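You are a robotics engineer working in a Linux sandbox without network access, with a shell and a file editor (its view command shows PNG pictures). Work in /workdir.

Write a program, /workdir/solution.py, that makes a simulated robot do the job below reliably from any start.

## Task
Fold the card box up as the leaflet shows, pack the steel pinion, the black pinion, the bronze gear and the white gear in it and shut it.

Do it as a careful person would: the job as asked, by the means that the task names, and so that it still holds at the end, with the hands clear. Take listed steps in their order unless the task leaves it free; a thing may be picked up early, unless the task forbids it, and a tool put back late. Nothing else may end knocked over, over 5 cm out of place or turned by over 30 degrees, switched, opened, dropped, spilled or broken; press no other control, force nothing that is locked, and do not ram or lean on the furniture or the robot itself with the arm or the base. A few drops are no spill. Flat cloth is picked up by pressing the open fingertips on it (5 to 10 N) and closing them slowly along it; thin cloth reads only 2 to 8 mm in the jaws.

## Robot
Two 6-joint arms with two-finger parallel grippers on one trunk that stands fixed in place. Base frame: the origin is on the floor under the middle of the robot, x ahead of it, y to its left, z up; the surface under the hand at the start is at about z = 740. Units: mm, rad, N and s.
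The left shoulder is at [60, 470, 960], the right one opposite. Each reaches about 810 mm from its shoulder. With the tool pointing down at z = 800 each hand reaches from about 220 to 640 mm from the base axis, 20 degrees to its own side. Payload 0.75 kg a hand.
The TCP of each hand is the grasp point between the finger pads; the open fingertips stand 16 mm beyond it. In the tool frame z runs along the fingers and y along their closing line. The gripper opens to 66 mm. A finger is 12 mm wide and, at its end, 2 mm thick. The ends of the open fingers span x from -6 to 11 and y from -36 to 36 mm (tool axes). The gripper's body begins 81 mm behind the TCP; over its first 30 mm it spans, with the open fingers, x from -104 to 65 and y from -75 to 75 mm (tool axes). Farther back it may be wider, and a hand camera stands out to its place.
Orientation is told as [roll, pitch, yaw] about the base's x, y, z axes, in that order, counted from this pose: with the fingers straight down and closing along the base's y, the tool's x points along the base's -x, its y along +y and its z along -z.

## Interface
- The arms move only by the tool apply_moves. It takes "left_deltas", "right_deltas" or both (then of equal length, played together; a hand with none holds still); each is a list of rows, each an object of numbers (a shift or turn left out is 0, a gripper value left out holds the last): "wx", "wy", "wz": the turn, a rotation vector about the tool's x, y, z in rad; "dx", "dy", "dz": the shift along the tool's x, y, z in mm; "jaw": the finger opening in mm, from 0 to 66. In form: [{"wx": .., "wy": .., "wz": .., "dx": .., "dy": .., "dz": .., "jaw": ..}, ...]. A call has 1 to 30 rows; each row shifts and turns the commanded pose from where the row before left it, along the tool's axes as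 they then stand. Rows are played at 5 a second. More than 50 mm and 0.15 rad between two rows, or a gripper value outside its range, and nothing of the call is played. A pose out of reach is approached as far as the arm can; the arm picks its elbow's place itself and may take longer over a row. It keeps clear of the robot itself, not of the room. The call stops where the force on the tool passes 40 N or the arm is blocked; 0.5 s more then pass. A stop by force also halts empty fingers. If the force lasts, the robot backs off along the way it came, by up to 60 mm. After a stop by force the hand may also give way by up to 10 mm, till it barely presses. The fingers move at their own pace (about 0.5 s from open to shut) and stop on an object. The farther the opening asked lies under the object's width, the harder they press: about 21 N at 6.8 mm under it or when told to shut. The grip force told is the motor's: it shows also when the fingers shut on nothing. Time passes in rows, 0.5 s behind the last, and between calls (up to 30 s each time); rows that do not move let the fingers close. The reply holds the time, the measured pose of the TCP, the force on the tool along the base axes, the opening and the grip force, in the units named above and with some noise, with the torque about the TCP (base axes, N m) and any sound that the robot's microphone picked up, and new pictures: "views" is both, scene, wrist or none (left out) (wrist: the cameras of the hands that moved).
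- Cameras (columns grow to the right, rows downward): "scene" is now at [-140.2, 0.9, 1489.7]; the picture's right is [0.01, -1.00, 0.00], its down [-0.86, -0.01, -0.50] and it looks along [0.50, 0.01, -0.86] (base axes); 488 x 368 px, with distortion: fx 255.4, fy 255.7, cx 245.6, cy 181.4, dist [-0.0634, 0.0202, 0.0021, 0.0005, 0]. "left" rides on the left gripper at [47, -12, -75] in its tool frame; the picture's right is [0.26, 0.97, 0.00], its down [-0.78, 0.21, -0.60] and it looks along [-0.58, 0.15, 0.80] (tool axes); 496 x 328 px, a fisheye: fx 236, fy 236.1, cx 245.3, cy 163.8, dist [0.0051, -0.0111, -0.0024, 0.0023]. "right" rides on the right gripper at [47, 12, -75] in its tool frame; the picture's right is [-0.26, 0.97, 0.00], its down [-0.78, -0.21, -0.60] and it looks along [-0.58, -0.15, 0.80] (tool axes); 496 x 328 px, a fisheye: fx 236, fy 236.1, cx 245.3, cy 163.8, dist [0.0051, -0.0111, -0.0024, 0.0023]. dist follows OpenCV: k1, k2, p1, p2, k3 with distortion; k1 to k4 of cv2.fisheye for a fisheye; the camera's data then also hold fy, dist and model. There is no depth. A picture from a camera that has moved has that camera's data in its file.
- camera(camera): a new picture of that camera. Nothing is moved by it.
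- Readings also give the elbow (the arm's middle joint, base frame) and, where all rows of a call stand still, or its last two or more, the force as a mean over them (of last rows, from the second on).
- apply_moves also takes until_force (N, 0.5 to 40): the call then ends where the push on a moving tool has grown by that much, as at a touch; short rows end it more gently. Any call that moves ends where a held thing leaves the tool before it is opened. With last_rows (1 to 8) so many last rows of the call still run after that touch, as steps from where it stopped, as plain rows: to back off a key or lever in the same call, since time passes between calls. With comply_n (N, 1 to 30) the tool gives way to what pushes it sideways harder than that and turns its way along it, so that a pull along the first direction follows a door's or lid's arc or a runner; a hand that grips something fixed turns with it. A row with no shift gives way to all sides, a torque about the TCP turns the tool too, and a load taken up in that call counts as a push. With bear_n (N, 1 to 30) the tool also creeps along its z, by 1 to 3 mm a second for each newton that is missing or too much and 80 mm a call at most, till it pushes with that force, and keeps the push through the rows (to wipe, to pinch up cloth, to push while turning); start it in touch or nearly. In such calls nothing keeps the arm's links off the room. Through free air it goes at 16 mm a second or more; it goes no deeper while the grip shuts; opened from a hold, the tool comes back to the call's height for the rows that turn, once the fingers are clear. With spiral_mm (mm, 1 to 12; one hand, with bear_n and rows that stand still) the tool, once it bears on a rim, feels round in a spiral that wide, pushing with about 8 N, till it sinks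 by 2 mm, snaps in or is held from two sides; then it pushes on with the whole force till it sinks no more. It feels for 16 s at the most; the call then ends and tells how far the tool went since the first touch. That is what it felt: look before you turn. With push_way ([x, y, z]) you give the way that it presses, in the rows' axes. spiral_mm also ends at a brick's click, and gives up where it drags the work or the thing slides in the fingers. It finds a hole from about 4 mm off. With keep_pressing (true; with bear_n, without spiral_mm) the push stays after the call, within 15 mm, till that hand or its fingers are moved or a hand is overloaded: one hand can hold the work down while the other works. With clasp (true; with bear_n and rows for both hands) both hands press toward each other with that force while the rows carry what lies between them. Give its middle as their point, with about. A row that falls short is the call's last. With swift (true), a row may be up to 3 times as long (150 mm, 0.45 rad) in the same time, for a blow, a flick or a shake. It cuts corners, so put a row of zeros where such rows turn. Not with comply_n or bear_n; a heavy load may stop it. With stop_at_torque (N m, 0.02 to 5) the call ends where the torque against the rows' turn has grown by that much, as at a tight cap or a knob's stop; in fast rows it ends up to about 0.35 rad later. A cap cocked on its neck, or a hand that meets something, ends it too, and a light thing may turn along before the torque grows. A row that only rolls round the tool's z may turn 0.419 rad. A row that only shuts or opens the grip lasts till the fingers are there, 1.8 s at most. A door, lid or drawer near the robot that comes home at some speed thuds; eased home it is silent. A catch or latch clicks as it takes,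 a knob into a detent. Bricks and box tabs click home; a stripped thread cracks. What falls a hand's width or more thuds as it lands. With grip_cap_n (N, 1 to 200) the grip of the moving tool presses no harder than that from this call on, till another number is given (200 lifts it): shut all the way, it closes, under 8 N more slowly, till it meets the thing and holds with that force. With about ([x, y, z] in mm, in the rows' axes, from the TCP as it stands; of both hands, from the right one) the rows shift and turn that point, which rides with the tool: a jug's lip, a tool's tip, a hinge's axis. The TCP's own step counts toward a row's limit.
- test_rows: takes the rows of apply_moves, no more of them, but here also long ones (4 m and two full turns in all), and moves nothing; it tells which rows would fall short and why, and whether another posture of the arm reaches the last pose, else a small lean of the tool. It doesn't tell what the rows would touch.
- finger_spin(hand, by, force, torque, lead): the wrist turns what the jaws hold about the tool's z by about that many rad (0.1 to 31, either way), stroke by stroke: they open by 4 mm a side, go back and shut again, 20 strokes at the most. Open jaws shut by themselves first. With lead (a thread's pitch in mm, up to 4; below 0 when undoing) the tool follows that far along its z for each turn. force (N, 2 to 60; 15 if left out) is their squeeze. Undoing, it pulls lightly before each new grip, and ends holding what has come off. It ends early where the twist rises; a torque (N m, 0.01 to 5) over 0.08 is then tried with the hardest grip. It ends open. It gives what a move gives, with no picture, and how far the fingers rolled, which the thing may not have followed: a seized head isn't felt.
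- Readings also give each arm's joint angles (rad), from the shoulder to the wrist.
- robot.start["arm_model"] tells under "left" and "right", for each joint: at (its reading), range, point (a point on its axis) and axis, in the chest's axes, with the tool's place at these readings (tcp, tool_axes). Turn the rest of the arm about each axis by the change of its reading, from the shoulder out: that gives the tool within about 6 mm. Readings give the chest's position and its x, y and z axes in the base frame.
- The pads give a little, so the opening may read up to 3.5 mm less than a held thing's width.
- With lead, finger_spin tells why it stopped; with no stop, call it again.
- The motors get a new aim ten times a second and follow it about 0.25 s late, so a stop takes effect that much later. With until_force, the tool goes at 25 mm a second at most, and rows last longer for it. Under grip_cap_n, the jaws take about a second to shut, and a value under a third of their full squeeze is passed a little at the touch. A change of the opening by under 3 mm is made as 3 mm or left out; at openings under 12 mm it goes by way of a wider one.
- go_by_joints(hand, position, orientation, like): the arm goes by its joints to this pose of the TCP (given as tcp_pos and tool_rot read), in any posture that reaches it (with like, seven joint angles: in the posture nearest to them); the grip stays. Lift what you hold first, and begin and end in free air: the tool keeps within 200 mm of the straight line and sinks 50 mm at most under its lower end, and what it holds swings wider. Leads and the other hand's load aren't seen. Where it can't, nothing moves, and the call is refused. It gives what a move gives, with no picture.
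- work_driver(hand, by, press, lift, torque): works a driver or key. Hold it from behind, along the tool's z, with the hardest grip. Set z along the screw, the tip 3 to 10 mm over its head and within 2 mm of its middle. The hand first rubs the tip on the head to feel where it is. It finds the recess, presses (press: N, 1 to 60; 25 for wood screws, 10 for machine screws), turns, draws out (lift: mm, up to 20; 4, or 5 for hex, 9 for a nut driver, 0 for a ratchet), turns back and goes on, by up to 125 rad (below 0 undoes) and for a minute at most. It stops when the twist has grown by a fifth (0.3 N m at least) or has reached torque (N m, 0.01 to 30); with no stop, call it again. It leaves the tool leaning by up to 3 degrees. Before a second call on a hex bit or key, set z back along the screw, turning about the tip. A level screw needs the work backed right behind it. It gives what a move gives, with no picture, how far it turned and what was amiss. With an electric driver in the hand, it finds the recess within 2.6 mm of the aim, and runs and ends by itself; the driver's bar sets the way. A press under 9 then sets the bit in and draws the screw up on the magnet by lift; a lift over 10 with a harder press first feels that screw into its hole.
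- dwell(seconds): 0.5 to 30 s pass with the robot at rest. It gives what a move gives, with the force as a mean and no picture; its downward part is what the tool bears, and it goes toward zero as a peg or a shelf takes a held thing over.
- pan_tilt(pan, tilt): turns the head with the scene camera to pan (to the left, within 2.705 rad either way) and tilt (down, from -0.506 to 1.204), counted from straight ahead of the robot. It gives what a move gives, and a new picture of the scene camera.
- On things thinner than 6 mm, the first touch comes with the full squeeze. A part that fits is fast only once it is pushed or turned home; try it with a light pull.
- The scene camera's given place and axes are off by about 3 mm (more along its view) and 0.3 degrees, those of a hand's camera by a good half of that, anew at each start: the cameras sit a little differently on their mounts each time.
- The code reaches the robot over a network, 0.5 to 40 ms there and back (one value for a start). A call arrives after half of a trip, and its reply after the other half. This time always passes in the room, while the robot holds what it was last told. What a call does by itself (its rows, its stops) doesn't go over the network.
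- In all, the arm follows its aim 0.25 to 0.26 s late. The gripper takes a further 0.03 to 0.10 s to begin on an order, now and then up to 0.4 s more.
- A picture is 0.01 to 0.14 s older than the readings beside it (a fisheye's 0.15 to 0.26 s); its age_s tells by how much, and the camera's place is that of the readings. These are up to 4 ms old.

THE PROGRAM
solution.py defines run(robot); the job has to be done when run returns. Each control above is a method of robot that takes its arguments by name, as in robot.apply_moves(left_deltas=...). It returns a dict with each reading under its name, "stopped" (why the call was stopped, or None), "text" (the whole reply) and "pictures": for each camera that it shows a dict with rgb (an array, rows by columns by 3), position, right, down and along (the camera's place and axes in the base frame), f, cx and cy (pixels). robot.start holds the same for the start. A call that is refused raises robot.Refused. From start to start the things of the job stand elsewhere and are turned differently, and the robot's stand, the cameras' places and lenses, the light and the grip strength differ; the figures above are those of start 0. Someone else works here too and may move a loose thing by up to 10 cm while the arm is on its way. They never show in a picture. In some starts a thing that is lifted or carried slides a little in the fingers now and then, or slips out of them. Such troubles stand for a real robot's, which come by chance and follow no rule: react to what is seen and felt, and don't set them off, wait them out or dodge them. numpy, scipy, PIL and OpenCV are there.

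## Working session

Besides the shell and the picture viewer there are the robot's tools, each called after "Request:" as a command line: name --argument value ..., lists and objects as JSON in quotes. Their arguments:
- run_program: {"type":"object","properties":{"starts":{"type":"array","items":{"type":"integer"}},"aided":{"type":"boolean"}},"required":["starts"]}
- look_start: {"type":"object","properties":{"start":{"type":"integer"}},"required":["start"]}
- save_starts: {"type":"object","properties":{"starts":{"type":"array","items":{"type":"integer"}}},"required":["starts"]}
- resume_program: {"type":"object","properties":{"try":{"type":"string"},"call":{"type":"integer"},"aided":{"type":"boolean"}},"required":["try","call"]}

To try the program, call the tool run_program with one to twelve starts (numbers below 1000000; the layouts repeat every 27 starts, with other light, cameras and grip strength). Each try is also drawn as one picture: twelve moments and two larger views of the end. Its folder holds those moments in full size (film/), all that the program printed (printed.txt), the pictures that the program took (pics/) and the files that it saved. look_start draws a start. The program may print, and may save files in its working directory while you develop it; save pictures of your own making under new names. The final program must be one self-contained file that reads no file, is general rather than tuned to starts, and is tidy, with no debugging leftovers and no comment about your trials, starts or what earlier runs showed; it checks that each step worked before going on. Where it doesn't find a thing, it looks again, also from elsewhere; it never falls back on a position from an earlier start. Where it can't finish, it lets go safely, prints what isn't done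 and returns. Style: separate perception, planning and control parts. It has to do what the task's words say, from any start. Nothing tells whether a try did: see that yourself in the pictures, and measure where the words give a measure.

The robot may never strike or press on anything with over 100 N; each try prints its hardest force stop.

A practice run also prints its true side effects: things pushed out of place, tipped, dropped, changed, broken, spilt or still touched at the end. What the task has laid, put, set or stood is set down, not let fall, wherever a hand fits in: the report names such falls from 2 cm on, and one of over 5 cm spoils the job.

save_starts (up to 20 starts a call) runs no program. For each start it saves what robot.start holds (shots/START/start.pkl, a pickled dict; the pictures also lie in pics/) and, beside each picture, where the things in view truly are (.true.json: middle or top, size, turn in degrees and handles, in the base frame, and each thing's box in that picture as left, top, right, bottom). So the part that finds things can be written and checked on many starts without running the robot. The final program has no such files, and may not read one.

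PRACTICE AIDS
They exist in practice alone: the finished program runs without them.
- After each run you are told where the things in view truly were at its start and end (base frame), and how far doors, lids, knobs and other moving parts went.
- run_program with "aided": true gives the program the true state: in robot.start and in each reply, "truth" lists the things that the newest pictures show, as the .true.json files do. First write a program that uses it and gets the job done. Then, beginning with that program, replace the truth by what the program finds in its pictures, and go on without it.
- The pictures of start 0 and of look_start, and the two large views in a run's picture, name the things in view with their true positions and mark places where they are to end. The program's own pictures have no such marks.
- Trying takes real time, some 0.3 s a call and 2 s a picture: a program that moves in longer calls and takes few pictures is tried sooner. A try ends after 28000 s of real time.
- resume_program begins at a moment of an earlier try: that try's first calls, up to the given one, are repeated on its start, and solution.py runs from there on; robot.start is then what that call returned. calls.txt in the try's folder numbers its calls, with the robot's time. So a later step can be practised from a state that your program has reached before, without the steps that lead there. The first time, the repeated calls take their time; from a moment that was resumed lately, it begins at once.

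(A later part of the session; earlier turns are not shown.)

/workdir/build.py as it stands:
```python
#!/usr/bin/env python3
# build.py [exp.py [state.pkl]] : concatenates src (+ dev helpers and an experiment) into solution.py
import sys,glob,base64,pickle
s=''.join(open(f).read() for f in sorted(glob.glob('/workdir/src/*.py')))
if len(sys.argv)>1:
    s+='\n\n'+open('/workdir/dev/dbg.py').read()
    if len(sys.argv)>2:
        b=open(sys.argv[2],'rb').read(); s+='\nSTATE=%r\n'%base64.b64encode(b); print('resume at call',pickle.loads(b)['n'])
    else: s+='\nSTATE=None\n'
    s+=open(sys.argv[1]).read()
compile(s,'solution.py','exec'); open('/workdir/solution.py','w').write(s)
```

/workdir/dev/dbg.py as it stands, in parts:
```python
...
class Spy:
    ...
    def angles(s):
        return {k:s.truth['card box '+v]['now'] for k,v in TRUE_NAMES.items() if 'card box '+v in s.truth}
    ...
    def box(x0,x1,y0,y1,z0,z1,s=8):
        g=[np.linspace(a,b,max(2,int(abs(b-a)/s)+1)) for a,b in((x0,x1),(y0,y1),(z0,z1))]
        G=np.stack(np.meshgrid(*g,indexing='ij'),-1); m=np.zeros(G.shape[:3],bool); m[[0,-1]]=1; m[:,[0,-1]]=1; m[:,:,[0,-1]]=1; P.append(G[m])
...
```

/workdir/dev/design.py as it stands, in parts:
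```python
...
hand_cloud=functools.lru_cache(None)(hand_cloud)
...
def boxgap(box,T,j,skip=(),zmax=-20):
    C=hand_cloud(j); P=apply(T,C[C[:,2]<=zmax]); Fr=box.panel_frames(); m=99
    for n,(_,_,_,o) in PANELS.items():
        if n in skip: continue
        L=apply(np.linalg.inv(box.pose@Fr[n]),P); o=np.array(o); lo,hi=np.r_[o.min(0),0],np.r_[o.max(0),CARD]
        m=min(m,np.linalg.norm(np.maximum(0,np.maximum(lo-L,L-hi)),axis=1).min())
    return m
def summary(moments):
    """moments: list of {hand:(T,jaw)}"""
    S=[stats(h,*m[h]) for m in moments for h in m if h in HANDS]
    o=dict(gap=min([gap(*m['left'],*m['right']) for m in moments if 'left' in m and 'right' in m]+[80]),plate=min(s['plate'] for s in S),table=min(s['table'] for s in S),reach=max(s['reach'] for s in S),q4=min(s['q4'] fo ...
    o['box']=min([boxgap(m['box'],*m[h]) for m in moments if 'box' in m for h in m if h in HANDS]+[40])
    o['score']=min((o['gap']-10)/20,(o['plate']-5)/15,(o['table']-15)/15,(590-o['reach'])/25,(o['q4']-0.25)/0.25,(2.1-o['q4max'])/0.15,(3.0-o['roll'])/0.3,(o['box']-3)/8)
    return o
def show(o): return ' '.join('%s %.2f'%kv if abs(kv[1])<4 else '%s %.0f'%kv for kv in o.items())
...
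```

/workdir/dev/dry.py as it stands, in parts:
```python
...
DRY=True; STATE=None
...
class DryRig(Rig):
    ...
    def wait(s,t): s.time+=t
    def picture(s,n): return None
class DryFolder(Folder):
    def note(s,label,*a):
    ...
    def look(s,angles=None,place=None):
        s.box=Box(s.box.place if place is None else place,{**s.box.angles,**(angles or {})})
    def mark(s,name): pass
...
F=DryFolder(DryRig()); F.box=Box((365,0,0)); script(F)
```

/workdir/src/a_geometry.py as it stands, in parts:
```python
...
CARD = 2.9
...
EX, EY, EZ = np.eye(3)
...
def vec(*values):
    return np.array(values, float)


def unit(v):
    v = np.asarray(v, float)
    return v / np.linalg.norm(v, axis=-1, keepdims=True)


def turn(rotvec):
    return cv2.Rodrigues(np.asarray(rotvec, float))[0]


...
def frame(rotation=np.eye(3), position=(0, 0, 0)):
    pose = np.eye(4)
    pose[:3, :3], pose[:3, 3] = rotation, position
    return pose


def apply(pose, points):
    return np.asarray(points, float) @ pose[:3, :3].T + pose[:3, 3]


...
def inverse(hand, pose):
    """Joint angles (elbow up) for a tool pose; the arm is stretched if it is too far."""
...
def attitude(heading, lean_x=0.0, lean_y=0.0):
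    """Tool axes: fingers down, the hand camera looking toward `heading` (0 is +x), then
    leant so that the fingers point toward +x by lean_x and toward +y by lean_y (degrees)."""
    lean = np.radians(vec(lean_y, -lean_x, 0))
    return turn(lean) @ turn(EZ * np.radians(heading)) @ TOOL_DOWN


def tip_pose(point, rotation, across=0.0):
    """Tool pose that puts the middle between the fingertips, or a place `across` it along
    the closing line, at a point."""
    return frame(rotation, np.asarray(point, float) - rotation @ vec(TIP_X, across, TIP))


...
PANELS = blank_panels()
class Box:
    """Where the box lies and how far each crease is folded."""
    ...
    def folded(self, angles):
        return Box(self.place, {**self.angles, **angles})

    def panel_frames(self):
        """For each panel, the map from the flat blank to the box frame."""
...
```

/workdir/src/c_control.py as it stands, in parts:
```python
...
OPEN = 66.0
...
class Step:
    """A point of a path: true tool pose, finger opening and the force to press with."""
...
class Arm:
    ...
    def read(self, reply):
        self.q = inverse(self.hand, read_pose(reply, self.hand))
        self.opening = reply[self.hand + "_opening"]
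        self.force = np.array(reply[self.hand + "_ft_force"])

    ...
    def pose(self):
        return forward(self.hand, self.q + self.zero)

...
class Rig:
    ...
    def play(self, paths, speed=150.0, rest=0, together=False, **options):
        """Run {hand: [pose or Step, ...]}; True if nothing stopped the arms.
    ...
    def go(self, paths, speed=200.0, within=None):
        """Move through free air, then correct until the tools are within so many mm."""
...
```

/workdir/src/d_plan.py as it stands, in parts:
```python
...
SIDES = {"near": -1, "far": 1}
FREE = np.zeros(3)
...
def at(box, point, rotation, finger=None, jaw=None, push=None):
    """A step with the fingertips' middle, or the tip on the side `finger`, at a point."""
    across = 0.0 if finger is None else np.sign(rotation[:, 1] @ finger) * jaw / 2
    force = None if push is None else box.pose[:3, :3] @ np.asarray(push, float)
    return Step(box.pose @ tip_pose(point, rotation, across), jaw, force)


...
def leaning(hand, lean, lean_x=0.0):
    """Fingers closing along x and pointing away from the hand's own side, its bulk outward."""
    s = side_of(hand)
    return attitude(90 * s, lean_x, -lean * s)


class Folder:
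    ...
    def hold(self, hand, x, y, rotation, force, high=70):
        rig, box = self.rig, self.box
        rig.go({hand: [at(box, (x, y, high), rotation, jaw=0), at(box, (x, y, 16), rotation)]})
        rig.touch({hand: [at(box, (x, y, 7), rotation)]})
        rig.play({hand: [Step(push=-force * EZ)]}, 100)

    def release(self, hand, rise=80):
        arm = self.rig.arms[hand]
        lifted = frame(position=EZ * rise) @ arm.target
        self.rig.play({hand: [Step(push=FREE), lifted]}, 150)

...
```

```bash
cd /workdir
cat > dev/e9.py <<'E'
def script(F):
    rig=F.rig; box=F.box
    r=attitude(0,-5,0); l=attitude(0,-10,-35)
    rig.go({'left':[at(box,(0,100,120),attitude(45,-5,-26)),at(box,(0,350,90),l,EY,OPEN)],
            'right':[at(box,(0,-78,110),attitude(-45,-5,0),jaw=40),at(box,(0,-78,90),r)]})
    rig.go({'right':[at(box,(0,-78,30),r)],'left':[at(box,(0,345,10),l,EY,OPEN)]},within=2); F.note('ready','right')
    rig.play({'right':[Step(jaw=0)]},rest=3); F.look(); F.note('grip','right')
    T=rig.arms['right'].target; p=apply(box.pose,(0,-83,0)); 
    def tilt(a):
        R=turn(box.pose[:3,0]*np.radians(a)); return frame(R,p-R@p)@T
    rig.play({'right':[tilt(5),tilt(10)]},50,rest=2); rig.picture('scene'); rig.picture('left'); F.note('tilt','right')
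    if not DRY: print(rig.robot.truth['card box lid flap'])
    rig.play({'left':[at(box,(0,305,10),l,EY,OPEN)]},80,rest=1)
    rig.play({'right':[tilt(5),Step(tilt(0),push=-15*EZ)]},50,rest=1); rig.picture('scene'); F.note('under','left',EY)
    def carry(b,lid,jaw=OPEN):
        edge=apply(box.folded({'back':b,'lid':lid}).panel_frames()['flap'],(0,330,0))
        rot=attitude(0,-10,-np.interp(b+lid,(55,110),(35,5)))
        return at(box,edge+32*rot[:,2],rot,EY,jaw)
    for bs in ((6,10,15,22,30),(40,50,60),(70,80,90)):
        rig.play({'left':[carry(b,min(.7*b,20)) for b in bs]},120,rest=1); rig.picture('scene'); F.note('raise','left',EY)
    rig.play({'left':[carry(90,26)]},120,rest=1); rig.wait(6); rig.picture('scene'); F.note('held','left',EY)
    rig.play({'left':[carry(b,l) for b,l in ((80,18),(65,12),(52,8))]},120,rest=1)
    F.release('left',70); rig.wait(3); F.look(); F.note('up'); F.mark('up')
E
python3 dev/dry.py dev/e9.py; ./build.py dev/e9.py runs/048_start0/state_seated.pkl
```

```text
ready      t  5 hands  85 plate 141 table  33 reach 539 q4 0.8-1.5 roll 1.6 
grip       t  6 hands 100 plate 150 table  33 reach 512 q4 0.9-1.1 roll 0.8 
tilt       t  8 hands 100 plate 150 table  33 reach 506 q4 0.9-1.1 roll 0.8 
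under      t 12 hands 100 plate 150 table  33 reach 512 q4 0.9-1.1 roll 0.9 ltip:Fl=6
raise      t 14 hands 100 plate 150 table  37 reach 512 q4 0.9-1.1 roll 0.9 
raise      t 16 hands  95 plate 150 table  75 reach 512 q4 1.1-1.3 roll 0.8 
resume at call 206Traceback (most recent call last):
  File "/workdir/dev/dry.py", line 51, in <module>
    F=DryFolder(DryRig()); F.box=Box((365,0,0)); script(F)
                                                 ~~~~~~^^^
  File "<string>", line 20, in script
  File "<string>", line 344, in play
  File "<string>", line 382, in _track
  File "<string>", line 289, in joints_for
Failure: the left arm cannot reach [367. -18. 965.]
```

```bash
cd /workdir && sed -i 's/(55,110),(35,5)/(55,110),(35,25)/; s/edge+32\*rot\[:,2\]/edge+32*unit(rot[:,2] if b+lid<60 else -swung(EY,b+lid)[0])/' dev/e9.py && python3 dev/dry.py dev/e9.py; ./build.py dev/e9.py runs/048_start0/state_seated.pkl
```

```text
ready      t  5 hands  85 plate 141 table  33 reach 539 q4 0.8-1.5 roll 1.6 
grip       t  6 hands 100 plate 150 table  33 reach 512 q4 0.9-1.1 roll 0.8 
tilt       t  8 hands 100 plate 150 table  33 reach 506 q4 0.9-1.1 roll 0.8 
under      t 12 hands 100 plate 150 table  33 reach 512 q4 0.9-1.1 roll 0.9 ltip:Fl=6
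raise      t 14 hands 100 plate 150 table  37 reach 512 q4 0.9-1.1 roll 0.9 
raise      t 16 hands 100 plate 150 table  75 reach 512 q4 1.1-1.2 roll 0.8 
raise      t 18 hands   9 plate 150 table  75 reach 552 q4 1.1-1.3 roll 0.8 
held       t 25 hands   1 plate 150 table  75 reach 560 q4 1.1-1.3 roll 0.8 
up         t 33 hands  13 plate 150 table  75 reach 546 q4 1.1-1.3 roll 0.8 
resume at call 206
```

```bash
cd /workdir && sed -i 's/rot,EY,jaw)/rot,EY,np.interp(b,(40,70),(OPEN,28)))/; s/carry(90,26)/carry(90,22)/; s/min(.7\*b,20)/min(.7*b,18)/' dev/e9.py && python3 dev/dry.py dev/e9.py; ./build.py dev/e9.py runs/048_start0/state_seated.pkl
```

```text
ready      t  5 hands  85 plate 141 table  33 reach 539 q4 0.8-1.5 roll 1.6 
grip       t  6 hands 100 plate 150 table  33 reach 512 q4 0.9-1.1 roll 0.8 
tilt       t  8 hands 100 plate 150 table  33 reach 506 q4 0.9-1.1 roll 0.8 
under      t 12 hands 100 plate 150 table  33 reach 512 q4 0.9-1.1 roll 0.9 ltip:Fl=6
raise      t 14 hands 100 plate 150 table  37 reach 512 q4 0.9-1.1 roll 0.9 
raise      t 16 hands 100 plate 150 table  75 reach 512 q4 1.1-1.1 roll 0.8 
raise      t 18 hands  48 plate 150 table  75 reach 532 q4 1.1-1.3 roll 0.8 
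held       t 25 hands  37 plate 150 table  75 reach 540 q4 1.1-1.3 roll 0.8 
up         t 32 hands  52 plate 150 table  75 reach 528 q4 1.1-1.3 roll 0.8 
resume at call 206
```

Request:
resume_program --try "048_start0" --call 206 --aided true

```text
start 0: the program ran to its end; ended at 413 s after 27 calls; force stops 0; side effects: sb box front is still touched; sb box inner is still touched; picture: runs/049_start0/film.png
truly, at the start (base frame, mm): card box middle [381.0, 28.0, 741.0], turned 0.0 degrees; steel pinion middle [606.0, 103.0, 749.0], turned -39.0 degrees; card box inside top [381.0, 29.0, 743.0], turned 0.0 degrees; black pinion middle [591.0, 231.0, 749.0], turned 88.0 degrees; bronze gear middle [583.0, 299.0, 749.0], turned -73.0 degrees; white gear middle [583.0, -101.0, 749.0], turned 9.0 degrees; card box front wall middle [380.0, -81.0, 741.0], turned to -0.0 degrees (shut 90.0, open 0.0); card box wall top middle [380.0, -110.0, 741.0], turned to -0.0 degrees (shut 90.0, open 0.0); card box inner wall middle [380.0, -140.0, 741.0], turned to -0.0 degrees (shut 90.0, open 0.0); card box left front ear middle [272.0, -79.0, 741.0], turned to -0.0 degrees (shut 90.0, open 0.0); card box left side middle [273.0, 29.0, 741.0], turned to -0.0 degrees (shut 90.0, open 0.0); card box right front ear middle [488.0, -81.0, 741.0], turned to -0.0 degrees (shut 90.0, open 0.0); card box lid middle [383.0, 239.0, 741.0], turned to 0.0 degrees (shut 90.0, open 0.0); card box back wall middle [382.0, 136.0, 741.0], turned to -0.0 degrees (shut 90.0, open 0.0); card box right side middle [489.0, 27.0, 741.0], turned to -0.0 degrees (shut 90.0, open 0.0); card box left lid wing middle [285.0, 243.0, 741.0], turned to 0.0 degrees (shut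 90.0, open 0.0)
truly, at the end (base frame, mm): card box middle [372.0, 14.0, 741.0], turned -1.0 degrees; steel pinion middle [606.0, 103.0, 749.0], turned -39.0 degrees; card box inside top [372.0, 16.0, 743.0], turned -1.0 degrees; black pinion middle [591.0, 231.0, 749.0], turned 88.0 degrees; white gear middle [583.0, -101.0, 749.0], turned 9.0 degrees; card box wall top middle [370.0, -64.0, 795.0], turned to 83.4 degrees (shut 90.0, open 0.0); card box inner wall middle [370.0, -61.0, 769.0], turned to 97.1 degrees (shut 90.0, open 0.0); card box front wall middle [370.0, -67.0, 768.0], turned to 90.2 degrees (shut 90.0, open 0.0); card box left front ear middle [317.0, -63.0, 769.0], turned to 89.8 degrees (shut 90.0, open 0.0); card box right side middle [454.0, 12.0, 768.0], turned to 89.0 degrees (shut 90.0, open 0.0); card box left side middle [290.0, 16.0, 768.0], turned to 89.0 degrees (shut 90.0, open 0.0); card box lid flap middle [377.0, 254.0, 905.0], turned to -0.2 degrees (shut 90.0, open 0.0); card box right back ear middle [426.0, 92.0, 769.0], turned to 87.7 degrees (shut 90.0, open 0.0); card box left back ear middle [321.0, 95.0, 769.0], turned to 86.9 degrees (shut 90.0, open 0.0); card box back wall middle [374.0, 116.0, 759.0], turned to 39.8 degrees (shut 90.0, open 0.0); card box lid middle [376.0, 188.0, 832.0], turned to 8.2 degrees (shut 90.0, open 0.0)
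truly, parts that move: card box front wall turns from 90 (shut) to 0 (open) degrees: -0 at the start, -0 to 90.4 on the way, 90.2 at the end; card box wall top turns from 90 (shut) to 0 (open) degrees: -0 at the start, -0 to 83.4 on the way, 83.4 at the end; card box inner wall turns from 90 (shut) to 0 (open) degrees: -0 at the start, -0 to 107.6 on the way, 97.1 at the end; card box left front ear turns from 90 (shut) to 0 (open) degrees: -0 at the start, -0 to 89.8 on the way, 89.8 at the end; card box left side turns from 90 (shut) to 0 (open) degrees: -0 at the start, -0 to 89 on the way, 89 at the end; card box right front ear turns from 90 (shut) to 0 (open) degrees: -0 at the start, -0 to 89.6 on the way, 89.6 at the end; card box lid turns from 90 (shut) to 0 (open) degrees: 0 at the start, -1.9 to 22.2 on the way, 8.2 at the end; card box back wall turns from 90 (shut) to 0 (open) degrees: -0 at the start, -0 to 90.5 on the way, 39.8 at the end
#209 ready R[  1 -78  30] e[ 1  0 -0] F[ -9 -12   3] j40 box(370,15,741|-1.3 t0) Fr=90 Rim=83 In=96 fS=89 nS=89 ~fB=87 ~nB=86 fF=90 nF=90
#211 grip R[  1 -77  31] e[2 0 1] F[ -9 -11   2] j9 box(371,15,742|-1.1 t0) Fr=90 Rim=83 In=97 fS=89 nS=89 ~fB=87 ~nB=86 fF=90 nF=90
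#214 tilt R[  1 -82  30] e[ 1  1 -0] F[10 12 -4] j9 box(371,13,754|-1.3 t9) Fr=90 Rim=83 In=97 Lid=-2 fS=89 nS=89 fB=87 ~nB=86 ~fF=90 ~nF=90
{'name': 'card box lid flap', 'centre': [378.0, 321.0, 785.0], 'handles': [[379.0, 336.0, 786.0]], 'moves': 'turns', 'axis': [1.0, -0.03, 0.0], 'pivot': [378.0, 299.0, 783.0], 'now': 0.1, 'shut_open': [90.0, 0.0]}
#217 under L[  5 305  11] e[ 5 -1  1] F[-3  2  4] j66 box(371,14,741|-1.5 t0) Fr=90 Rim=83 In=97 Lid=5 fS=89 nS=89 fB=87 ~nB=86 ~fF=90 ~nF=90
#219 raise L[ -4 243 146] e[ 1  1 -0] F[-0  1 -7] j66 box(371,14,742|-1.3 t1) Fr=90 Rim=83 In=97 Lid=14 Fl=3 fS=89 nS=89 fB=87 ~nB=86 ~fF=90 ~nF=90
#221 raise L[  1 143 205] e[ 1 -0 -3] F[-10   7  -2] j41 box(371,14,742|-1.3 t0) Fr=90 Rim=83 In=97 Lid=13 Fl=2 fS=89 nS=89 fB=88 ~nB=86 ~fF=90 ~nF=90
#223 raise L[  1  34 205] e[ 1  1 -6] F[-11  12  -3] j28 box(372,14,742|-1.2 t0) Fr=90 Rim=83 In=97 Bk=90 Lid=18 fS=89 nS=89 ~fB=88 ~nB=86 ~fF=90 ~nF=90
#226 held L[  1  22 201] e[ 2 -0 -6] F[-11  11  -0] j28 box(372,14,742|-1.4 t0) Fr=90 Rim=83 In=97 Bk=90 Lid=22 Fl=-4 fS=89 nS=89 ~fB=88 ~nB=86 ~fF=90 ~nF=90
#230 up  box(372,14,741|-1.4 t0) Fr=90 Rim=83 In=97 Bk=40 Lid=8 fS=89 nS=89 fB=88 nB=87 ~fF=90 ~nF=90
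== state up at call 230
#233 end  box(372,14,741|-1.4 t0) Fr=90 Rim=83 In=97 Bk=40 Lid=8 fS=89 nS=89 fB=88 nB=87 ~fF=90 nF=90
== state end at call 233
```

```bash
cd /workdir
cat > tmp/d5.py <<'E'
exec(open('/workdir/dev/design.py').read())
def at(box, point, rotation): return box.pose @ tip_pose(point, rotation)
def wing(box,name,phi,lam,flip,u0=114,d0=31):
    s=SIDES[name]; b=box.folded({name+' wing':phi}); W=b.panel_frames()[name+' wing']
    z=-W[:3,:3]@(EY*np.cos(np.radians(lam))+s*EX*np.sin(np.radians(lam))); y=flip*W[:3,2]
    return b,at(box,apply(W,(s*(77+d0),134.6+u0,1.45)),np.array([np.cross(y,z),y,z]).T)
for name in SIDES:
  for flip in (1,-1):
    for lams in ((10,20,30),(10,25,40),(20,30,40),(0,30,50)):
        box=Box((372,14,0),{**{n:90 for n in PANELS if 'side' in n or 'ear' in n or n in('front','rim','inner')},'back':40,'lid':8})
        M=[];G=[];Q=[]
        for phi in (0,35,70,100,125,146):
            b,T=wing(box,name,phi,np.interp(phi,(0,80,146),lams),flip)
            M.append({'left':(T,4),'right':(at(box,(0,-78,30),attitude(0,-5,0)),8)}); G.append(boxgap(b,T,4,skip=(name+' wing',),zmax=16)); Q.append(inverse('left',T)[3:])
        print(name,flip,lams,show(summary(M)),np.round(G)); 
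    print(np.round(np.array(Q).T*57.3))
E
python3 tmp/d5.py
```

```text
near 1 (10, 20, 30) gap 80 plate 45 table 75 reach 527 q4 0.32 q4max 1.24 roll 2.51 box 40 score 0.27 [13. 17. 20. 22.  7.  0.]
near 1 (10, 25, 40) gap 80 plate 45 table 75 reach 527 q4 0.27 q4max 1.43 roll 2.37 box 40 score 0.09 [13. 19. 25. 25. 13.  0.]
near 1 (20, 30, 40) gap 80 plate 31 table 75 reach 527 q4 0.20 q4max 1.43 roll 2.37 box 40 score -0.20 [23. 26. 26. 25. 15.  0.]
near 1 (0, 30, 50) gap 80 plate 56 table 75 reach 527 q4 0.35 q4max 1.62 roll 2.59 box 40 score 0.38 [ 6. 16. 26. 25. 19.  0.]
[[  73.   56.    8.   10.   17.   26.]
 [  38.   20.   35.   60.   79.   93.]
 [ 148. -148.  -63.  -42.  -32.  -24.]]
near -1 (10, 20, 30) gap 80 plate 55 table 75 reach 527 q4 0.34 q4max 1.23 roll 2.60 box 40 score 0.34 [15. 18. 21. 19.  8.  0.]
near -1 (10, 25, 40) gap 80 plate 55 table 75 reach 527 q4 0.29 q4max 1.42 roll 2.67 box 40 score 0.16 [15. 21. 25. 25. 10.  0.]
near -1 (20, 30, 40) gap 80 plate 45 table 75 reach 527 q4 0.20 q4max 1.42 roll 2.67 box 40 score -0.21 [24. 26. 26. 25. 11.  0.]
near -1 (0, 30, 50) gap 80 plate 57 table 75 reach 527 q4 0.36 q4max 1.61 roll 2.72 box 40 score 0.45 [ 6. 16. 26. 25. 14.  0.]
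[[ 72.  58.   8.  10.  17.  25.]
 [ 38.  21.  35.  60.  78.  92.]
 [-31.  29. 115. 137. 148. 156.]]
far 1 (10, 20, 30) gap 80 plate 146 table 75 reach 527 q4 0.29 q4max 1.22 roll 2.92 box 40 score 0.15 [15. 18. 21. 19.  8.  0.]
far 1 (10, 25, 40) gap 80 plate 131 table 75 reach 527 q4 0.28 q4max 1.27 roll 2.92 box 40 score 0.13 [15. 21. 25. 25. 10.  0.]
far 1 (20, 30, 40) gap 80 plate 131 table 75 reach 527 q4 0.28 q4max 1.44 roll 2.99 box 40 score 0.05 [24. 26. 26. 25. 11.  0.]
far 1 (0, 30, 50) gap 80 plate 118 table 75 reach 527 q4 0.45 q4max 1.23 roll 2.84 box 40 score 0.54 [ 6. 16. 26. 25. 14.  0.]
[[ 53.  39.  20.   2. -20. -62.]
 [ 54.  68.  70.  58.  39.  26.]
 [163. 142. 126. 116. 119. 149.]]
far -1 (10, 20, 30) gap 80 plate 116 table 75 reach 527 q4 0.28 q4max 1.24 roll 1.97 box 40 score 0.11 [13. 17. 20. 22.  7.  0.]
far -1 (10, 25, 40) gap 80 plate 105 table 75 reach 527 q4 0.29 q4max 1.28 roll 1.31 box 40 score 0.16 [13. 19. 25. 25. 13.  0.]
far -1 (20, 30, 40) gap 80 plate 105 table 75 reach 531 q4 0.29 q4max 1.46 roll 1.25 box 40 score 0.16 [23. 26. 26. 25. 15.  0.]
far -1 (0, 30, 50) gap 80 plate 93 table 75 reach 527 q4 0.46 q4max 1.24 roll 1.10 box 40 score 0.86 [ 6. 16. 26. 25. 19.  0.]
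[[ 52.  39.  20.   2. -21. -63.]
 [ 55.  69.  71.  58.  40.  27.]
 [-17. -36. -53. -63. -59. -30.]]
```

```bash
cd /workdir && cat > tmp/d5.py <<'E'
exec(open('/workdir/dev/design.py').read())
def at(box, point, rotation): return box.pose @ tip_pose(point, rotation)
def wing(box,name,phi,lam,flip,u0=114,d0=31):
    s=SIDES[name]; b=box.folded({name+' wing':phi}); W=b.panel_frames()[name+' wing']
    z=-W[:3,:3]@(EY*np.cos(np.radians(lam))+s*EX*np.sin(np.radians(lam))); y=flip*W[:3,2]
    return b,at(box,apply(W,(s*(77+d0),134.6+u0,1.45)),np.array([np.cross(y,z),y,z]).T)
TR={**{n:90 for n in PANELS if 'side' in n or 'ear' in n or n in('front','rim','inner')},'back':40,'lid':8}
box=Box((372,14,0),TR)
for name,flip in (('near',1),('far',-1)):
  for u0,d0 in ((114,31),(118,34),(112,28)):
    for lam in (30,40,50,60,70):
        o=[]
        for phi in (135,140,146,150):
            b,T=wing(box,name,phi,lam,flip,u0,d0); C=hand_cloud(4); L=apply(np.linalg.inv(b.pose@b.panel_frames()['lid']),apply(T,C))
            m=(np.abs(L[:,0])<78)&(L[:,1]<330); k=np.argmin(L[m,2]); o.append('%5.1f(z%4.0f Y%.0f)'%(L[m,2][k]-CARD,C[m][k,2],L[m][k,1]))
        print(name,u0,d0,lam,*o)
  break
for x,y in ((372,14),(372,-60),(372,-120),(400,-60),(340,-100)):
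  for name,flip in (('near',1),('far',-1)):
    for lams in ((0,30,50),(0,35,60)):
        box=Box((x,y,0),TR)
        M=[]
        for phi in (0,20,35,50,70,100,125,146):
            b,T=wing(box,name,phi,np.interp(phi,(0,80,146),lams),flip)
            M.append({'left':(T,4),'right':(at(box,(0,-78,30),attitude(0,-5,0)),8)})
        print(x,y,name,flip,lams,show(summary(M)))
E
python3 tmp/d5.py
```

```text
near 114 31 30  -0.4(z -75 Y327)  -9.8(z -75 Y327) -21.1(z -75 Y327) -28.5(z -75 Y327)
near 114 31 40  -0.3(z -75 Y328)  -9.8(z -75 Y328) -21.1(z -75 Y328) -28.5(z -75 Y328)
near 114 31 50   9.0(z -75 Y319)  -1.3(z -75 Y319) -13.7(z -75 Y319) -21.9(z -75 Y319)
near 114 31 60  16.1(z  16 Y252)   5.9(z -75 Y308)  -7.4(z -75 Y308) -16.2(z -75 Y308)
near 114 31 70  16.6(z  16 Y253)  11.8(z -75 Y294)  -2.3(z -75 Y294) -11.7(z -75 Y294)
near 118 34 30   6.8(z -75 Y327)  -3.3(z -75 Y327) -15.4(z -75 Y327) -23.4(z -75 Y327)
near 118 34 40   6.3(z -75 Y327)  -3.7(z -75 Y327) -15.8(z -75 Y327) -23.8(z -75 Y327)
near 118 34 50  11.1(z -75 Y323)   0.6(z -75 Y323) -12.0(z -75 Y323) -20.4(z -75 Y323)
near 118 34 60  18.2(z  16 Y256)   7.9(z -75 Y312)  -5.7(z -75 Y312) -14.7(z -75 Y312)
near 118 34 70  18.7(z  16 Y257)  13.7(z -75 Y298)  -0.6(z -75 Y298) -10.2(z -75 Y298)
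near 112 28 30  -7.6(z -75 Y329) -16.4(z -75 Y329) -26.8(z -75 Y329) -33.6(z -75 Y329)
near 112 28 40  -2.4(z -75 Y326) -11.7(z -75 Y326) -22.7(z -75 Y326) -30.0(z -75 Y326)
near 112 28 50   6.9(z -75 Y317)  -3.3(z -75 Y317) -15.4(z -75 Y317) -23.4(z -75 Y317)
near 112 28 60  13.9(z  16 Y250)   4.0(z -75 Y306)  -9.1(z -75 Y306) -17.7(z -75 Y306)
near 112 28 70  14.4(z  16 Y251)   9.9(z -75 Y292)  -3.9(z -75 Y292) -13.2(z -75 Y292)
372 14 near 1 (0, 30, 50) gap 80 plate 47 table 75 reach 527 q4 0.35 q4max 1.62 roll 3.05 box 40 score -0.15
372 14 near 1 (0, 35, 60) gap 80 plate 47 table 75 reach 527 q4 0.30 q4max 1.80 roll 3.05 box 40 score -0.17
372 14 far -1 (0, 30, 50) gap 80 plate 93 table 75 reach 527 q4 0.46 q4max 1.26 roll 1.10 box 40 score 0.86
372 14 far -1 (0, 35, 60) gap 80 plate 93 table 75 reach 527 q4 0.68 q4max 1.32 roll 1.25 box 40 score 1.70
372 -60 near 1 (0, 30, 50) gap 80 plate 47 table 75 reach 520 q4 0.26 q4max 1.67 roll 3.05 box 40 score -0.16
372 -60 near 1 (0, 35, 60) gap 80 plate 47 table 75 reach 550 q4 0.23 q4max 1.89 roll 3.03 box 40 score -0.10
372 -60 far -1 (0, 30, 50) gap 80 plate 93 table 75 reach 539 q4 0.59 q4max 1.30 roll 0.96 box 40 score 1.37
372 -60 far -1 (0, 35, 60) gap 80 plate 93 table 75 reach 552 q4 0.79 q4max 1.40 roll 1.10 box 40 score 1.52
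372 -120 near 1 (0, 30, 50) gap 80 plate 47 table 75 reach 560 q4 0.26 q4max 1.74 roll 2.89 box 40 score 0.04
372 -120 near 1 (0, 35, 60) gap 80 plate 47 table 75 reach 591 q4 0.25 q4max 2.02 roll 2.89 box 40 score -0.03
372 -120 far -1 (0, 30, 50) gap 80 plate 93 table 75 reach 574 q4 0.70 q4max 1.40 roll 0.90 box 40 score 0.65
372 -120 far -1 (0, 35, 60) gap 80 plate 93 table 75 reach 588 q4 0.86 q4max 1.54 roll 1.00 box 40 score 0.09
400 -60 near 1 (0, 30, 50) gap 80 plate 59 table 75 reach 542 q4 0.31 q4max 1.74 roll 3.04 box 40 score -0.13
400 -60 near 1 (0, 35, 60) gap 80 plate 57 table 75 reach 572 q4 0.28 q4max 1.98 roll 3.02 box 40 score -0.08
400 -60 far -1 (0, 30, 50) gap 80 plate 121 table 75 reach 562 q4 0.57 q4max 1.39 roll 1.00 box 40 score 1.14
400 -60 far -1 (0, 35, 60) gap 80 plate 120 table 75 reach 575 q4 0.76 q4max 1.50 roll 1.09 box 40 score 0.62
340 -100 near 1 (0, 30, 50) gap 80 plate 32 table 75 reach 523 q4 0.21 q4max 1.63 roll 2.87 box 40 score -0.17
340 -100 near 1 (0, 35, 60) gap 80 plate 32 table 75 reach 554 q4 0.19 q4max 1.86 roll 2.82 box 40 score -0.22
340 -100 far -1 (0, 30, 50) gap 80 plate 77 table 75 reach 537 q4 0.69 q4max 1.26 roll 0.93 box 40 score 1.75
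340 -100 far -1 (0, 35, 60) gap 80 plate 66 table 75 reach 551 q4 0.81 q4max 1.37 roll 1.03 box 40 score 1.54
```

```bash
cd /workdir && cat > dev/e10.py <<'E'
def lidstep(F,name,point,c,lam,jaw,u,flip,phi=0):
    """cross-section (inboard, inward) at the wing crease; c = closing direction; lam leans the hand toward the wing's edge"""
    s=SIDES[name]; L=F.box.panel_frames()['lid']
    sec=lambda p: vec(-s*p[0],0,p[1])
    w=sec((-np.cos(np.radians(phi)),np.sin(np.radians(phi))))
    z=-L[:3,:3]@(EY*np.cos(np.radians(lam))+w*np.sin(np.radians(lam))); y=flip*L[:3,:3]@sec(c)
    return at(F.box,apply(L,vec(77*s,134.6+u,1.45)+sec(point)),np.array([np.cross(y,z),y,z]).T,jaw=jaw)
def twist(F,name,upto=128):
    rig=F.rig
    def grip(phi,jaw,u=110):
        a=np.radians(phi)
        return lidstep(F,name,31*vec(-np.cos(a),np.sin(a)),(np.sin(a),np.cos(a)),np.interp(phi,(60,upto),(8,25)),jaw,u,-1,phi)
    rig.go({'left':[grip(0,50,215),grip(0,50)]},within=3)
    rig.play({'left':[Step(jaw=0)]},rest=3); rig.picture('scene'); F.note('grip','left')
    for a0,a1 in ((0,60),(60,upto)):
        rig.play({'left':[grip(a,0) for a in np.linspace(a0,a1,7)[1:]]},150,rest=1); rig.picture('scene'); F.note('twist','left')
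    rig.wait(6)
    rig.play({'left':[grip(a,0) for a in np.linspace(upto,74,5)[1:]]},200)
    rig.play({'left':[grip(74,24),grip(74,24),grip(74,24,215)]},150)
    F.look({name+' wing':74}); F.note('twisted','left')
def pinch(F,name,upto=150):
    rig=F.rig; s=SIDES[name]
    def jaws(phi,extra=0,u=108):
        a=np.radians(phi); B=36*vec(-np.cos(a),np.sin(a))-1.45*vec(np.sin(a),np.cos(a)); A=vec(max(25,B[0]),-1.45)
        c=unit(B-A); t=vec(c[1],-c[0])
        return lidstep(F,name,(A+B)/2-8*t,c,0,min(OPEN,np.linalg.norm(B-A)+extra),u,1)
    p0=F.box.angles[name+' wing']
    rig.go({'left':[jaws(p0,20,215),jaws(p0,20)]},within=3); rig.picture('scene'); rig.picture('left'); F.note('around','left')
    for ps in ((p0,90,100),(110,120,130),(140,upto)):
        rig.play({'left':[jaws(p) for p in ps]},60,rest=2); rig.picture('scene'); F.note('pinch','left')
    rig.wait(6)
    rig.play({'left':[jaws(p) for p in (135,120,105,90)]+[jaws(85,20),jaws(85,20),jaws(85,20,215)]},150)
    F.look({name+' wing':87}); F.note('pinched','left')
def script(F):
    rig=F.rig
    if DRY:
        F.look({**{n:90 for n in PANELS if 'side' in n or 'ear' in n or n in('front','rim','inner')},'back':40,'lid':8},(372,14,0))
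        rig.go({'right':[at(F.box,(0,-78,30),attitude(0,-5,0))],'left':[at(F.box,(0,230,240),attitude(0,-10,-35))]}); rig.log=[]
    h=leaning('right',26)
    rig.play({'right':[Step(jaw=40,push=FREE)]},rest=3); F.release('right',70)
    rig.go({'right':[at(F.box,(0,-30,90),h,jaw=0)]})
    F.hold('right',0,10,h,28); F.note('hold'); F.mark('held')
    for name in SIDES:
        twist(F,name); F.mark('tw_'+name)
        pinch(F,name); F.mark('pi_'+name)
E
python3 dev/dry.py dev/e10.py
```

```text
hold       t 11 hands 100 plate 131 table  39 reach 535 q4 0.6-1.3 roll 2.2 rtip:floor=2
grip       t 15 hands 100 plate  54 table  39 reach 504 q4 0.5-1.2 roll 2.1 rtip:floor=2 lbody:Fl=12
twist      t 18 hands 100 plate  48 table  39 reach 504 q4 0.5-0.6 roll 2.1 lbody:Fl=8 rtip:floor=2 lbody:nW=6 ltip:nW=0
twist      t 21 hands 100 plate  70 table  39 reach 504 q4 0.5-1.0 roll 2.4 lbody:Fl=1 ltip:nW=0 lbody:nW=4 rtip:floor=2 lbody:Lid=9
twisted    t 32 hands 100 plate  80 table  39 reach 504 q4 0.6-1.0 roll 2.3 lbody:Lid=12 lbody:Fl=6 rtip:floor=2 ltip:nW=0 lbody:nW=5
around     t 35 hands 100 plate  49 table  39 reach 504 q4 0.6-1.0 roll 2.1 rtip:floor=2 ltip:Fl=2 ltip:Lid=2 lbody:Fl=0 lbody:Lid=1 ltip:nW=1 lbody:nW=6
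pinch      t 38 hands 100 plate  49 table  39 reach 504 q4 0.6-0.7 roll 2.2 ltip:Lid=0 lbody:Lid=0 lbody:Fl=0 ltip:nW=0 lbody:nW=5 rtip:floor=2
pinch      t 41 hands 100 plate  52 table  39 reach 504 q4 0.6-0.7 roll 2.6 ltip:Lid=0 lbody:Lid=0 lbody:Fl=0 ltip:nW=0 lbody:nW=5 rtip:floor=2
pinch      t 43 hands 100 plate  75 table  39 reach 504 q4 0.6-0.7 roll 2.7 ltip:Lid=0 lbody:Lid=2 lbody:Fl=0 ltip:nW=2 lbody:nW=5 rtip:floor=2
pinched    t 52 hands 100 plate  51 table  39 reach 504 q4 0.6-1.0 roll 2.6 ltip:Lid=0 lbody:Lid=0 lbody:Fl=0 ltip:nW=0 lbody:nW=5 rtip:floor=2 ltip:Fl=4
grip       t 58 hands 100 plate 108 table  39 reach 504 q4 0.6-1.4 roll 2.1 rtip:floor=2 lbody:Fl=8 ltip:fW=0 lbody:fW=5
twist      t 62 hands 100 plate 131 table  39 reach 504 q4 0.6-1.1 roll 2.1 lbody:Fl=8 ltip:fW=0 lbody:fW=5 rtip:floor=2
twist      t 65 hands 100 plate 131 table  39 reach 504 q4 0.6-1.0 roll 2.1 lbody:Fl=1 rtip:floor=2
twisted    t 75 hands 100 plate 131 table  39 reach 504 q4 0.6-1.2 roll 2.1 lbody:Fl=6 rtip:floor=2 lbody:fW=5 ltip:fW=0
around     t 78 hands 100 plate 131 table  39 reach 504 q4 0.6-1.2 roll 2.7 rtip:floor=2 ltip:Fl=0 ltip:Lid=0 lbody:Fl=0 lbody:Lid=0 ltip:fW=1 lbody:fW=6
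pinch      t 81 hands 100 plate 131 table  39 reach 504 q4 0.6-0.9 roll 3.0 ltip:Lid=0 lbody:Lid=0 lbody:Fl=0 ltip:fW=0 lbody:fW=5 rtip:floor=2Traceback (most recent call last):
  File "/workdir/dev/dry.py", line 51, in <module>
    F=DryFolder(DryRig()); F.box=Box((365,0,0)); script(F)
                                                 ~~~~~~^^^
  File "<string>", line 45, in script
  File "<string>", line 30, in pinch
  File "<string>", line 344, in play
  File "<string>", line 382, in _track
  File "<string>", line 289, in joints_for
Failure: the left arm cannot reach [435. 208. 878.]
```

```bash
cd /workdir && python3 - <<'E'
s=open('dev/e10.py').read()
s=s.replace("min(OPEN,np.linalg.norm(B-A)+extra),u,1)","min(OPEN,np.linalg.norm(B-A)+extra),u,-s)\n    def wide(u): return lidstep(F,name,(-18,13),unit((-0.5,1)),0,OPEN,u,-s)")
s=s.replace("[jaws(p0,20,215),jaws(p0,20)]","[wide(215),wide(108)]").replace("[jaws(85,20),jaws(85,20),jaws(85,20,215)]","[wide(108),wide(215)]")
open('dev/e10.py','w').write(s)
E
python3 dev/dry.py dev/e10.py | cut -c1-170; ./build.py dev/e10.py runs/049_start0/state_up.pkl
```

```text
hold       t 11 hands 100 plate 131 table  39 reach 535 q4 0.6-1.3 roll 2.2 rtip:floor=2
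grip       t 15 hands 100 plate  54 table  39 reach 504 q4 0.5-1.2 roll 2.1 rtip:floor=2 lbody:Fl=12
twist      t 18 hands 100 plate  48 table  39 reach 504 q4 0.5-0.6 roll 2.1 lbody:Fl=8 rtip:floor=2 lbody:nW=6 ltip:nW=0
twist      t 21 hands 100 plate  70 table  39 reach 504 q4 0.5-1.0 roll 2.4 lbody:Fl=1 ltip:nW=0 lbody:nW=4 rtip:floor=2 lbody:Lid=9
twisted    t 32 hands 100 plate  80 table  39 reach 504 q4 0.6-1.0 roll 2.3 lbody:Lid=12 lbody:Fl=6 rtip:floor=2 ltip:nW=0 lbody:nW=5
around     t 35 hands 100 plate  49 table  39 reach 504 q4 0.6-1.0 roll 2.4 rtip:floor=2 lbody:Fl=4 lbody:Lid=9 lbody:nW=12
pinch      t 39 hands 100 plate  43 table  39 reach 504 q4 0.6-0.7 roll 2.2 lbody:Lid=0 lbody:Fl=0 lbody:nW=5 rtip:floor=2 ltip:Lid=0 ltip:nW=0
pinch      t 43 hands 100 plate  52 table  39 reach 504 q4 0.6-0.7 roll 2.6 ltip:Lid=0 lbody:Lid=0 lbody:Fl=0 ltip:nW=0 lbody:nW=5 rtip:floor=2
pinch      t 44 hands 100 plate  75 table  39 reach 504 q4 0.6-0.7 roll 2.7 ltip:Lid=0 lbody:Lid=2 lbody:Fl=0 ltip:nW=2 lbody:nW=5 rtip:floor=2
pinched    t 54 hands 100 plate  45 table  39 reach 504 q4 0.6-1.0 roll 2.6 ltip:Lid=0 lbody:Lid=0 lbody:Fl=0 ltip:nW=0 lbody:nW=5 rtip:floor=2
grip       t 60 hands 100 plate 106 table  39 reach 504 q4 0.6-1.4 roll 2.3 rtip:floor=2 lbody:Fl=8 ltip:fW=0 lbody:fW=5
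twist      t 64 hands 100 plate 131 table  39 reach 504 q4 0.6-1.1 roll 2.1 lbody:Fl=8 ltip:fW=0 lbody:fW=5 rtip:floor=2
twist      t 67 hands 100 plate 131 table  39 reach 504 q4 0.6-1.0 roll 2.1 lbody:Fl=1 rtip:floor=2
twisted    t 77 hands 100 plate 131 table  39 reach 504 q4 0.6-1.2 roll 2.1 lbody:Fl=6 rtip:floor=2 lbody:fW=5 ltip:fW=0
around     t 81 hands 100 plate 131 table  39 reach 504 q4 0.6-1.3 roll 2.1 rtip:floor=2 lbody:Fl=4 lbody:Lid=9 lbody:fW=12
pinch      t 86 hands 100 plate 131 table  39 reach 504 q4 0.6-0.9 roll 2.1 lbody:Lid=0 lbody:Fl=0 lbody:fW=5 rtip:floor=2 ltip:Lid=0 ltip:fW=0
pinch      t 89 hands 100 plate 131 table  39 reach 504 q4 0.6-0.9 roll 2.1 ltip:Lid=0 lbody:Lid=0 lbody:Fl=0 ltip:fW=0 lbody:fW=5 rtip:floor=2
pinch      t 91 hands 100 plate 131 table  39 reach 504 q4 0.6-0.9 roll 2.1 ltip:Lid=0 lbody:Lid=2 lbody:Fl=0 ltip:fW=2 lbody:fW=5 rtip:floor=2
pinched    t100 hands 100 plate 131 table  39 reach 504 q4 0.6-1.2 roll 2.1 ltip:Lid=0 lbody:Lid=0 lbody:Fl=0 ltip:fW=0 lbody:fW=5 rtip:floor=2
resume at call 230
```

Request:
resume_program --try "049_start0" --call 230 --aided true

```text
start 0: the program ran to its end; ended at 515 s after 55 calls; force stops 0; side effects: sb box is still touched; picture: runs/050_start0/film.png
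truly, at the start (base frame, mm): card box middle [381.0, 28.0, 741.0], turned 0.0 degrees; steel pinion middle [606.0, 103.0, 749.0], turned -39.0 degrees; card box inside top [381.0, 29.0, 743.0], turned 0.0 degrees; black pinion middle [591.0, 231.0, 749.0], turned 88.0 degrees; bronze gear middle [583.0, 299.0, 749.0], turned -73.0 degrees; white gear middle [583.0, -101.0, 749.0], turned 9.0 degrees; card box front wall middle [380.0, -81.0, 741.0], turned to -0.0 degrees (shut 90.0, open 0.0); card box wall top middle [380.0, -110.0, 741.0], turned to -0.0 degrees (shut 90.0, open 0.0); card box inner wall middle [380.0, -140.0, 741.0], turned to -0.0 degrees (shut 90.0, open 0.0); card box left front ear middle [272.0, -79.0, 741.0], turned to -0.0 degrees (shut 90.0, open 0.0); card box left side middle [273.0, 29.0, 741.0], turned to -0.0 degrees (shut 90.0, open 0.0); card box right front ear middle [488.0, -81.0, 741.0], turned to -0.0 degrees (shut 90.0, open 0.0); card box lid middle [383.0, 239.0, 741.0], turned to 0.0 degrees (shut 90.0, open 0.0); card box back wall middle [382.0, 136.0, 741.0], turned to -0.0 degrees (shut 90.0, open 0.0); card box right side middle [489.0, 27.0, 741.0], turned to -0.0 degrees (shut 90.0, open 0.0); card box left lid wing middle [285.0, 243.0, 741.0], turned to 0.0 degrees (shut 90.0, open 0.0)
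truly, at the end (base frame, mm): card box middle [373.0, 19.0, 741.0], turned 0.0 degrees; steel pinion middle [606.0, 103.0, 749.0], turned -39.0 degrees; card box inside top [373.0, 21.0, 743.0], turned 0.0 degrees; black pinion middle [591.0, 231.0, 749.0], turned 88.0 degrees; bronze gear middle [583.0, 299.0, 749.0], turned -73.0 degrees; white gear middle [583.0, -101.0, 749.0], turned 9.0 degrees; card box inner wall middle [372.0, -56.0, 769.0], turned to 97.0 degrees (shut 90.0, open 0.0); card box front wall middle [372.0, -63.0, 768.0], turned to 89.5 degrees (shut 90.0, open 0.0); card box wall top middle [372.0, -59.0, 795.0], turned to 82.2 degrees (shut 90.0, open 0.0); card box left side middle [291.0, 20.0, 768.0], turned to 88.9 degrees (shut 90.0, open 0.0); card box right side middle [455.0, 18.0, 768.0], turned to 88.8 degrees (shut 90.0, open 0.0); card box left front ear middle [319.0, -59.0, 769.0], turned to 89.6 degrees (shut 90.0, open 0.0); card box right front ear middle [425.0, -60.0, 769.0], turned to 89.6 degrees (shut 90.0, open 0.0); card box left back ear middle [321.0, 99.0, 768.0], turned to 86.8 degrees (shut 90.0, open 0.0); card box right back ear middle [426.0, 98.0, 768.0], turned to 87.6 degrees (shut 90.0, open 0.0); card box back wall middle [373.0, 121.0, 759.0], turned to 40.8 degrees (shut 90.0, open 0.0)
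truly, parts that move: card box front wall turns from 90 (shut) to 0 (open) degrees: -0 at the start, -0 to 90.4 on the way, 89.5 at the end; card box wall top turns from 90 (shut) to 0 (open) degrees: -0 at the start, -0 to 83.4 on the way, 82.2 at the end; card box inner wall turns from 90 (shut) to 0 (open) degrees: -0 at the start, -0 to 97.1 on the way, 97 at the end; card box left front ear turns from 90 (shut) to 0 (open) degrees: -0 at the start, -0 to 89.6 on the way, 89.6 at the end; card box left side turns from 90 (shut) to 0 (open) degrees: -0 at the start, -0 to 89 on the way, 88.9 at the end; card box right front ear turns from 90 (shut) to 0 (open) degrees: -0 at the start, -0 to 89.6 on the way, 89.6 at the end; card box lid turns from 90 (shut) to 0 (open) degrees: 0 at the start, -1.9 to 22.2 on the way, 8.1 at the end; card box back wall turns from 90 (shut) to 0 (open) degrees: -0 at the start, -0 to 90.5 on the way, 40.8 at the end
und L[-94 188 124] e[ 1 -0  2] F[-7  5  3] j66 box(374,18,741|-1.2 t0) Fr=90 Rim=82 In=97 Bk=41 Lid=5 ~Fl=-1 fS=89 nS=89 nW=74 fB=88 nB=87 fF=90 nF=90
#252 pinch L[-70 187 123] e[-1 -0  0] F[-12   4   3] j44 box(374,18,741|-1.7 t0) Fr=90 Rim=82 In=97 ~Bk=41 Lid=10 fS=89 nS=89 nW=90 fB=88 nB=87 fF=90 nF=90
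#254 pinch L[-61 189 123] e[1 1 1] F[-12   8   5] j30 box(375,17,741|-2.7 t0) Fr=90 Rim=82 In=97 ~Bk=41 Lid=12 Fl=-4 fS=89 nS=89 nW=116 fB=88 nB=87 fF=90 nF=90
#256 pinch L[-54 193 119] e[ 0  2 -0] F[-14  11   8] j23 box(376,17,741|-3.1 t0) Fr=90 Rim=82 In=97 ~Bk=41 Lid=9 Fl=-9 fS=89 nS=89 nW=131 fB=88 nB=87 fF=90 nF=90
#259 pinched L[-106  259  202] e[ 2 -2  3] F[ 0 -1 -8] j66 box(377,16,741|-3.5 t0) Fr=90 Rim=82 In=97 Bk=39 ~Lid=8 Fl=1 fS=89 nS=89 nW=78 fB=88 nB=87 fF=90 nF=90
== state pi_near at call 259
#262 grip L[108 198 114] e[ 0 -0 -1] F[-11   4   3] j2 box(377,16,741|-3.7 t0) Fr=90 Rim=82 In=97 Bk=40 Lid=8 ~Fl=1 fS=89 nS=89 ~nW=78 fB=88 nB=87 fF=90 nF=90
#264 twist L[ 93 180 131] e[ 1  2 -2] F[15 -5 -4] j2 box(376,17,741|-3.3 t0) Fr=90 Rim=82 In=97 Bk=38 Lid=9 ~Fl=1 fS=89 nS=89 fW=58 ~nW=78 fB=88 nB=87 fF=90 nF=90
#266 twist L[ 59 181 130] e[ 1  0 -1] F[13 -7 -4] j2 box(376,17,741|-2.9 t0) Fr=90 Rim=82 In=97 ~Bk=38 Lid=11 Fl=-2 fS=89 nS=89 fW=127 ~nW=78 fB=88 nB=87 fF=90 nF=90
#270 twisted L[ 88 248 212] e[-0  1  1] F[-2 -0 -7] j24 box(376,17,741|-3.0 t0) Fr=90 Rim=82 In=97 Bk=42 ~Lid=3 Fl=-2 fS=89 nS=89 fW=72 ~nW=78 fB=88 nB=87 fF=90 nF=90
== state tw_far at call 270
#273 around L[ 97 189 123] e[2 0 1] F[-10   3   2] j66 box(376,17,741|-3.0 t0) Fr=90 Rim=82 In=97 ~Bk=42 ~Lid=5 ~Fl=-2 fS=89 nS=89 fW=72 ~nW=78 fB=88 nB=87 fF=90 nF=90
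#275 pinch L[ 73 191 122] e[ 4  3 -1] F[13 -2 -5] j43 box(376,18,741|-2.7 t0) Fr=90 Rim=82 In=97 ~Bk=42 Lid=8 fS=89 nS=89 fW=93 ~nW=78 ~fB=88 ~nB=87 fF=90 nF=90
#277 pinch L[ 67 192 123] e[6 3 1] F[16 -2 -3] j30 box(374,18,741|-1.7 t0) Fr=90 Rim=82 In=97 ~Bk=42 Lid=9 fS=89 nS=89 fW=120 ~nW=78 ~fB=88 ~nB=87 fF=90 nF=90
#279 pinch L[ 61 195 122] e[7 4 3] F[15 -2  0] j22 box(373,19,741|-0.8 t0) Fr=90 Rim=82 In=97 ~Bk=42 Lid=8 Fl=2 fS=89 nS=89 fW=128 ~nW=78 ~fB=88 ~nB=87 fF=90 nF=90
#282 pinched L[109 259 197] e[-0  0 -1] F[-0 -0 -7] j66 box(373,19,741|-0.5 t0) Fr=90 Rim=82 In=97 Bk=41 ~Lid=8 ~Fl=1 fS=89 nS=89 ~fW=128 ~nW=78 fB=88 nB=87 fF=90 nF=90
== state pi_far at call 282
#285 end  box(373,19,741|-0.5 t0) Fr=90 Rim=82 In=97 Bk=41 ~Lid=8 ~Fl=1 fS=89 nS=89 ~fW=128 ~nW=78 fB=88 nB=87 fF=90 nF=90
== state end at call 285
```

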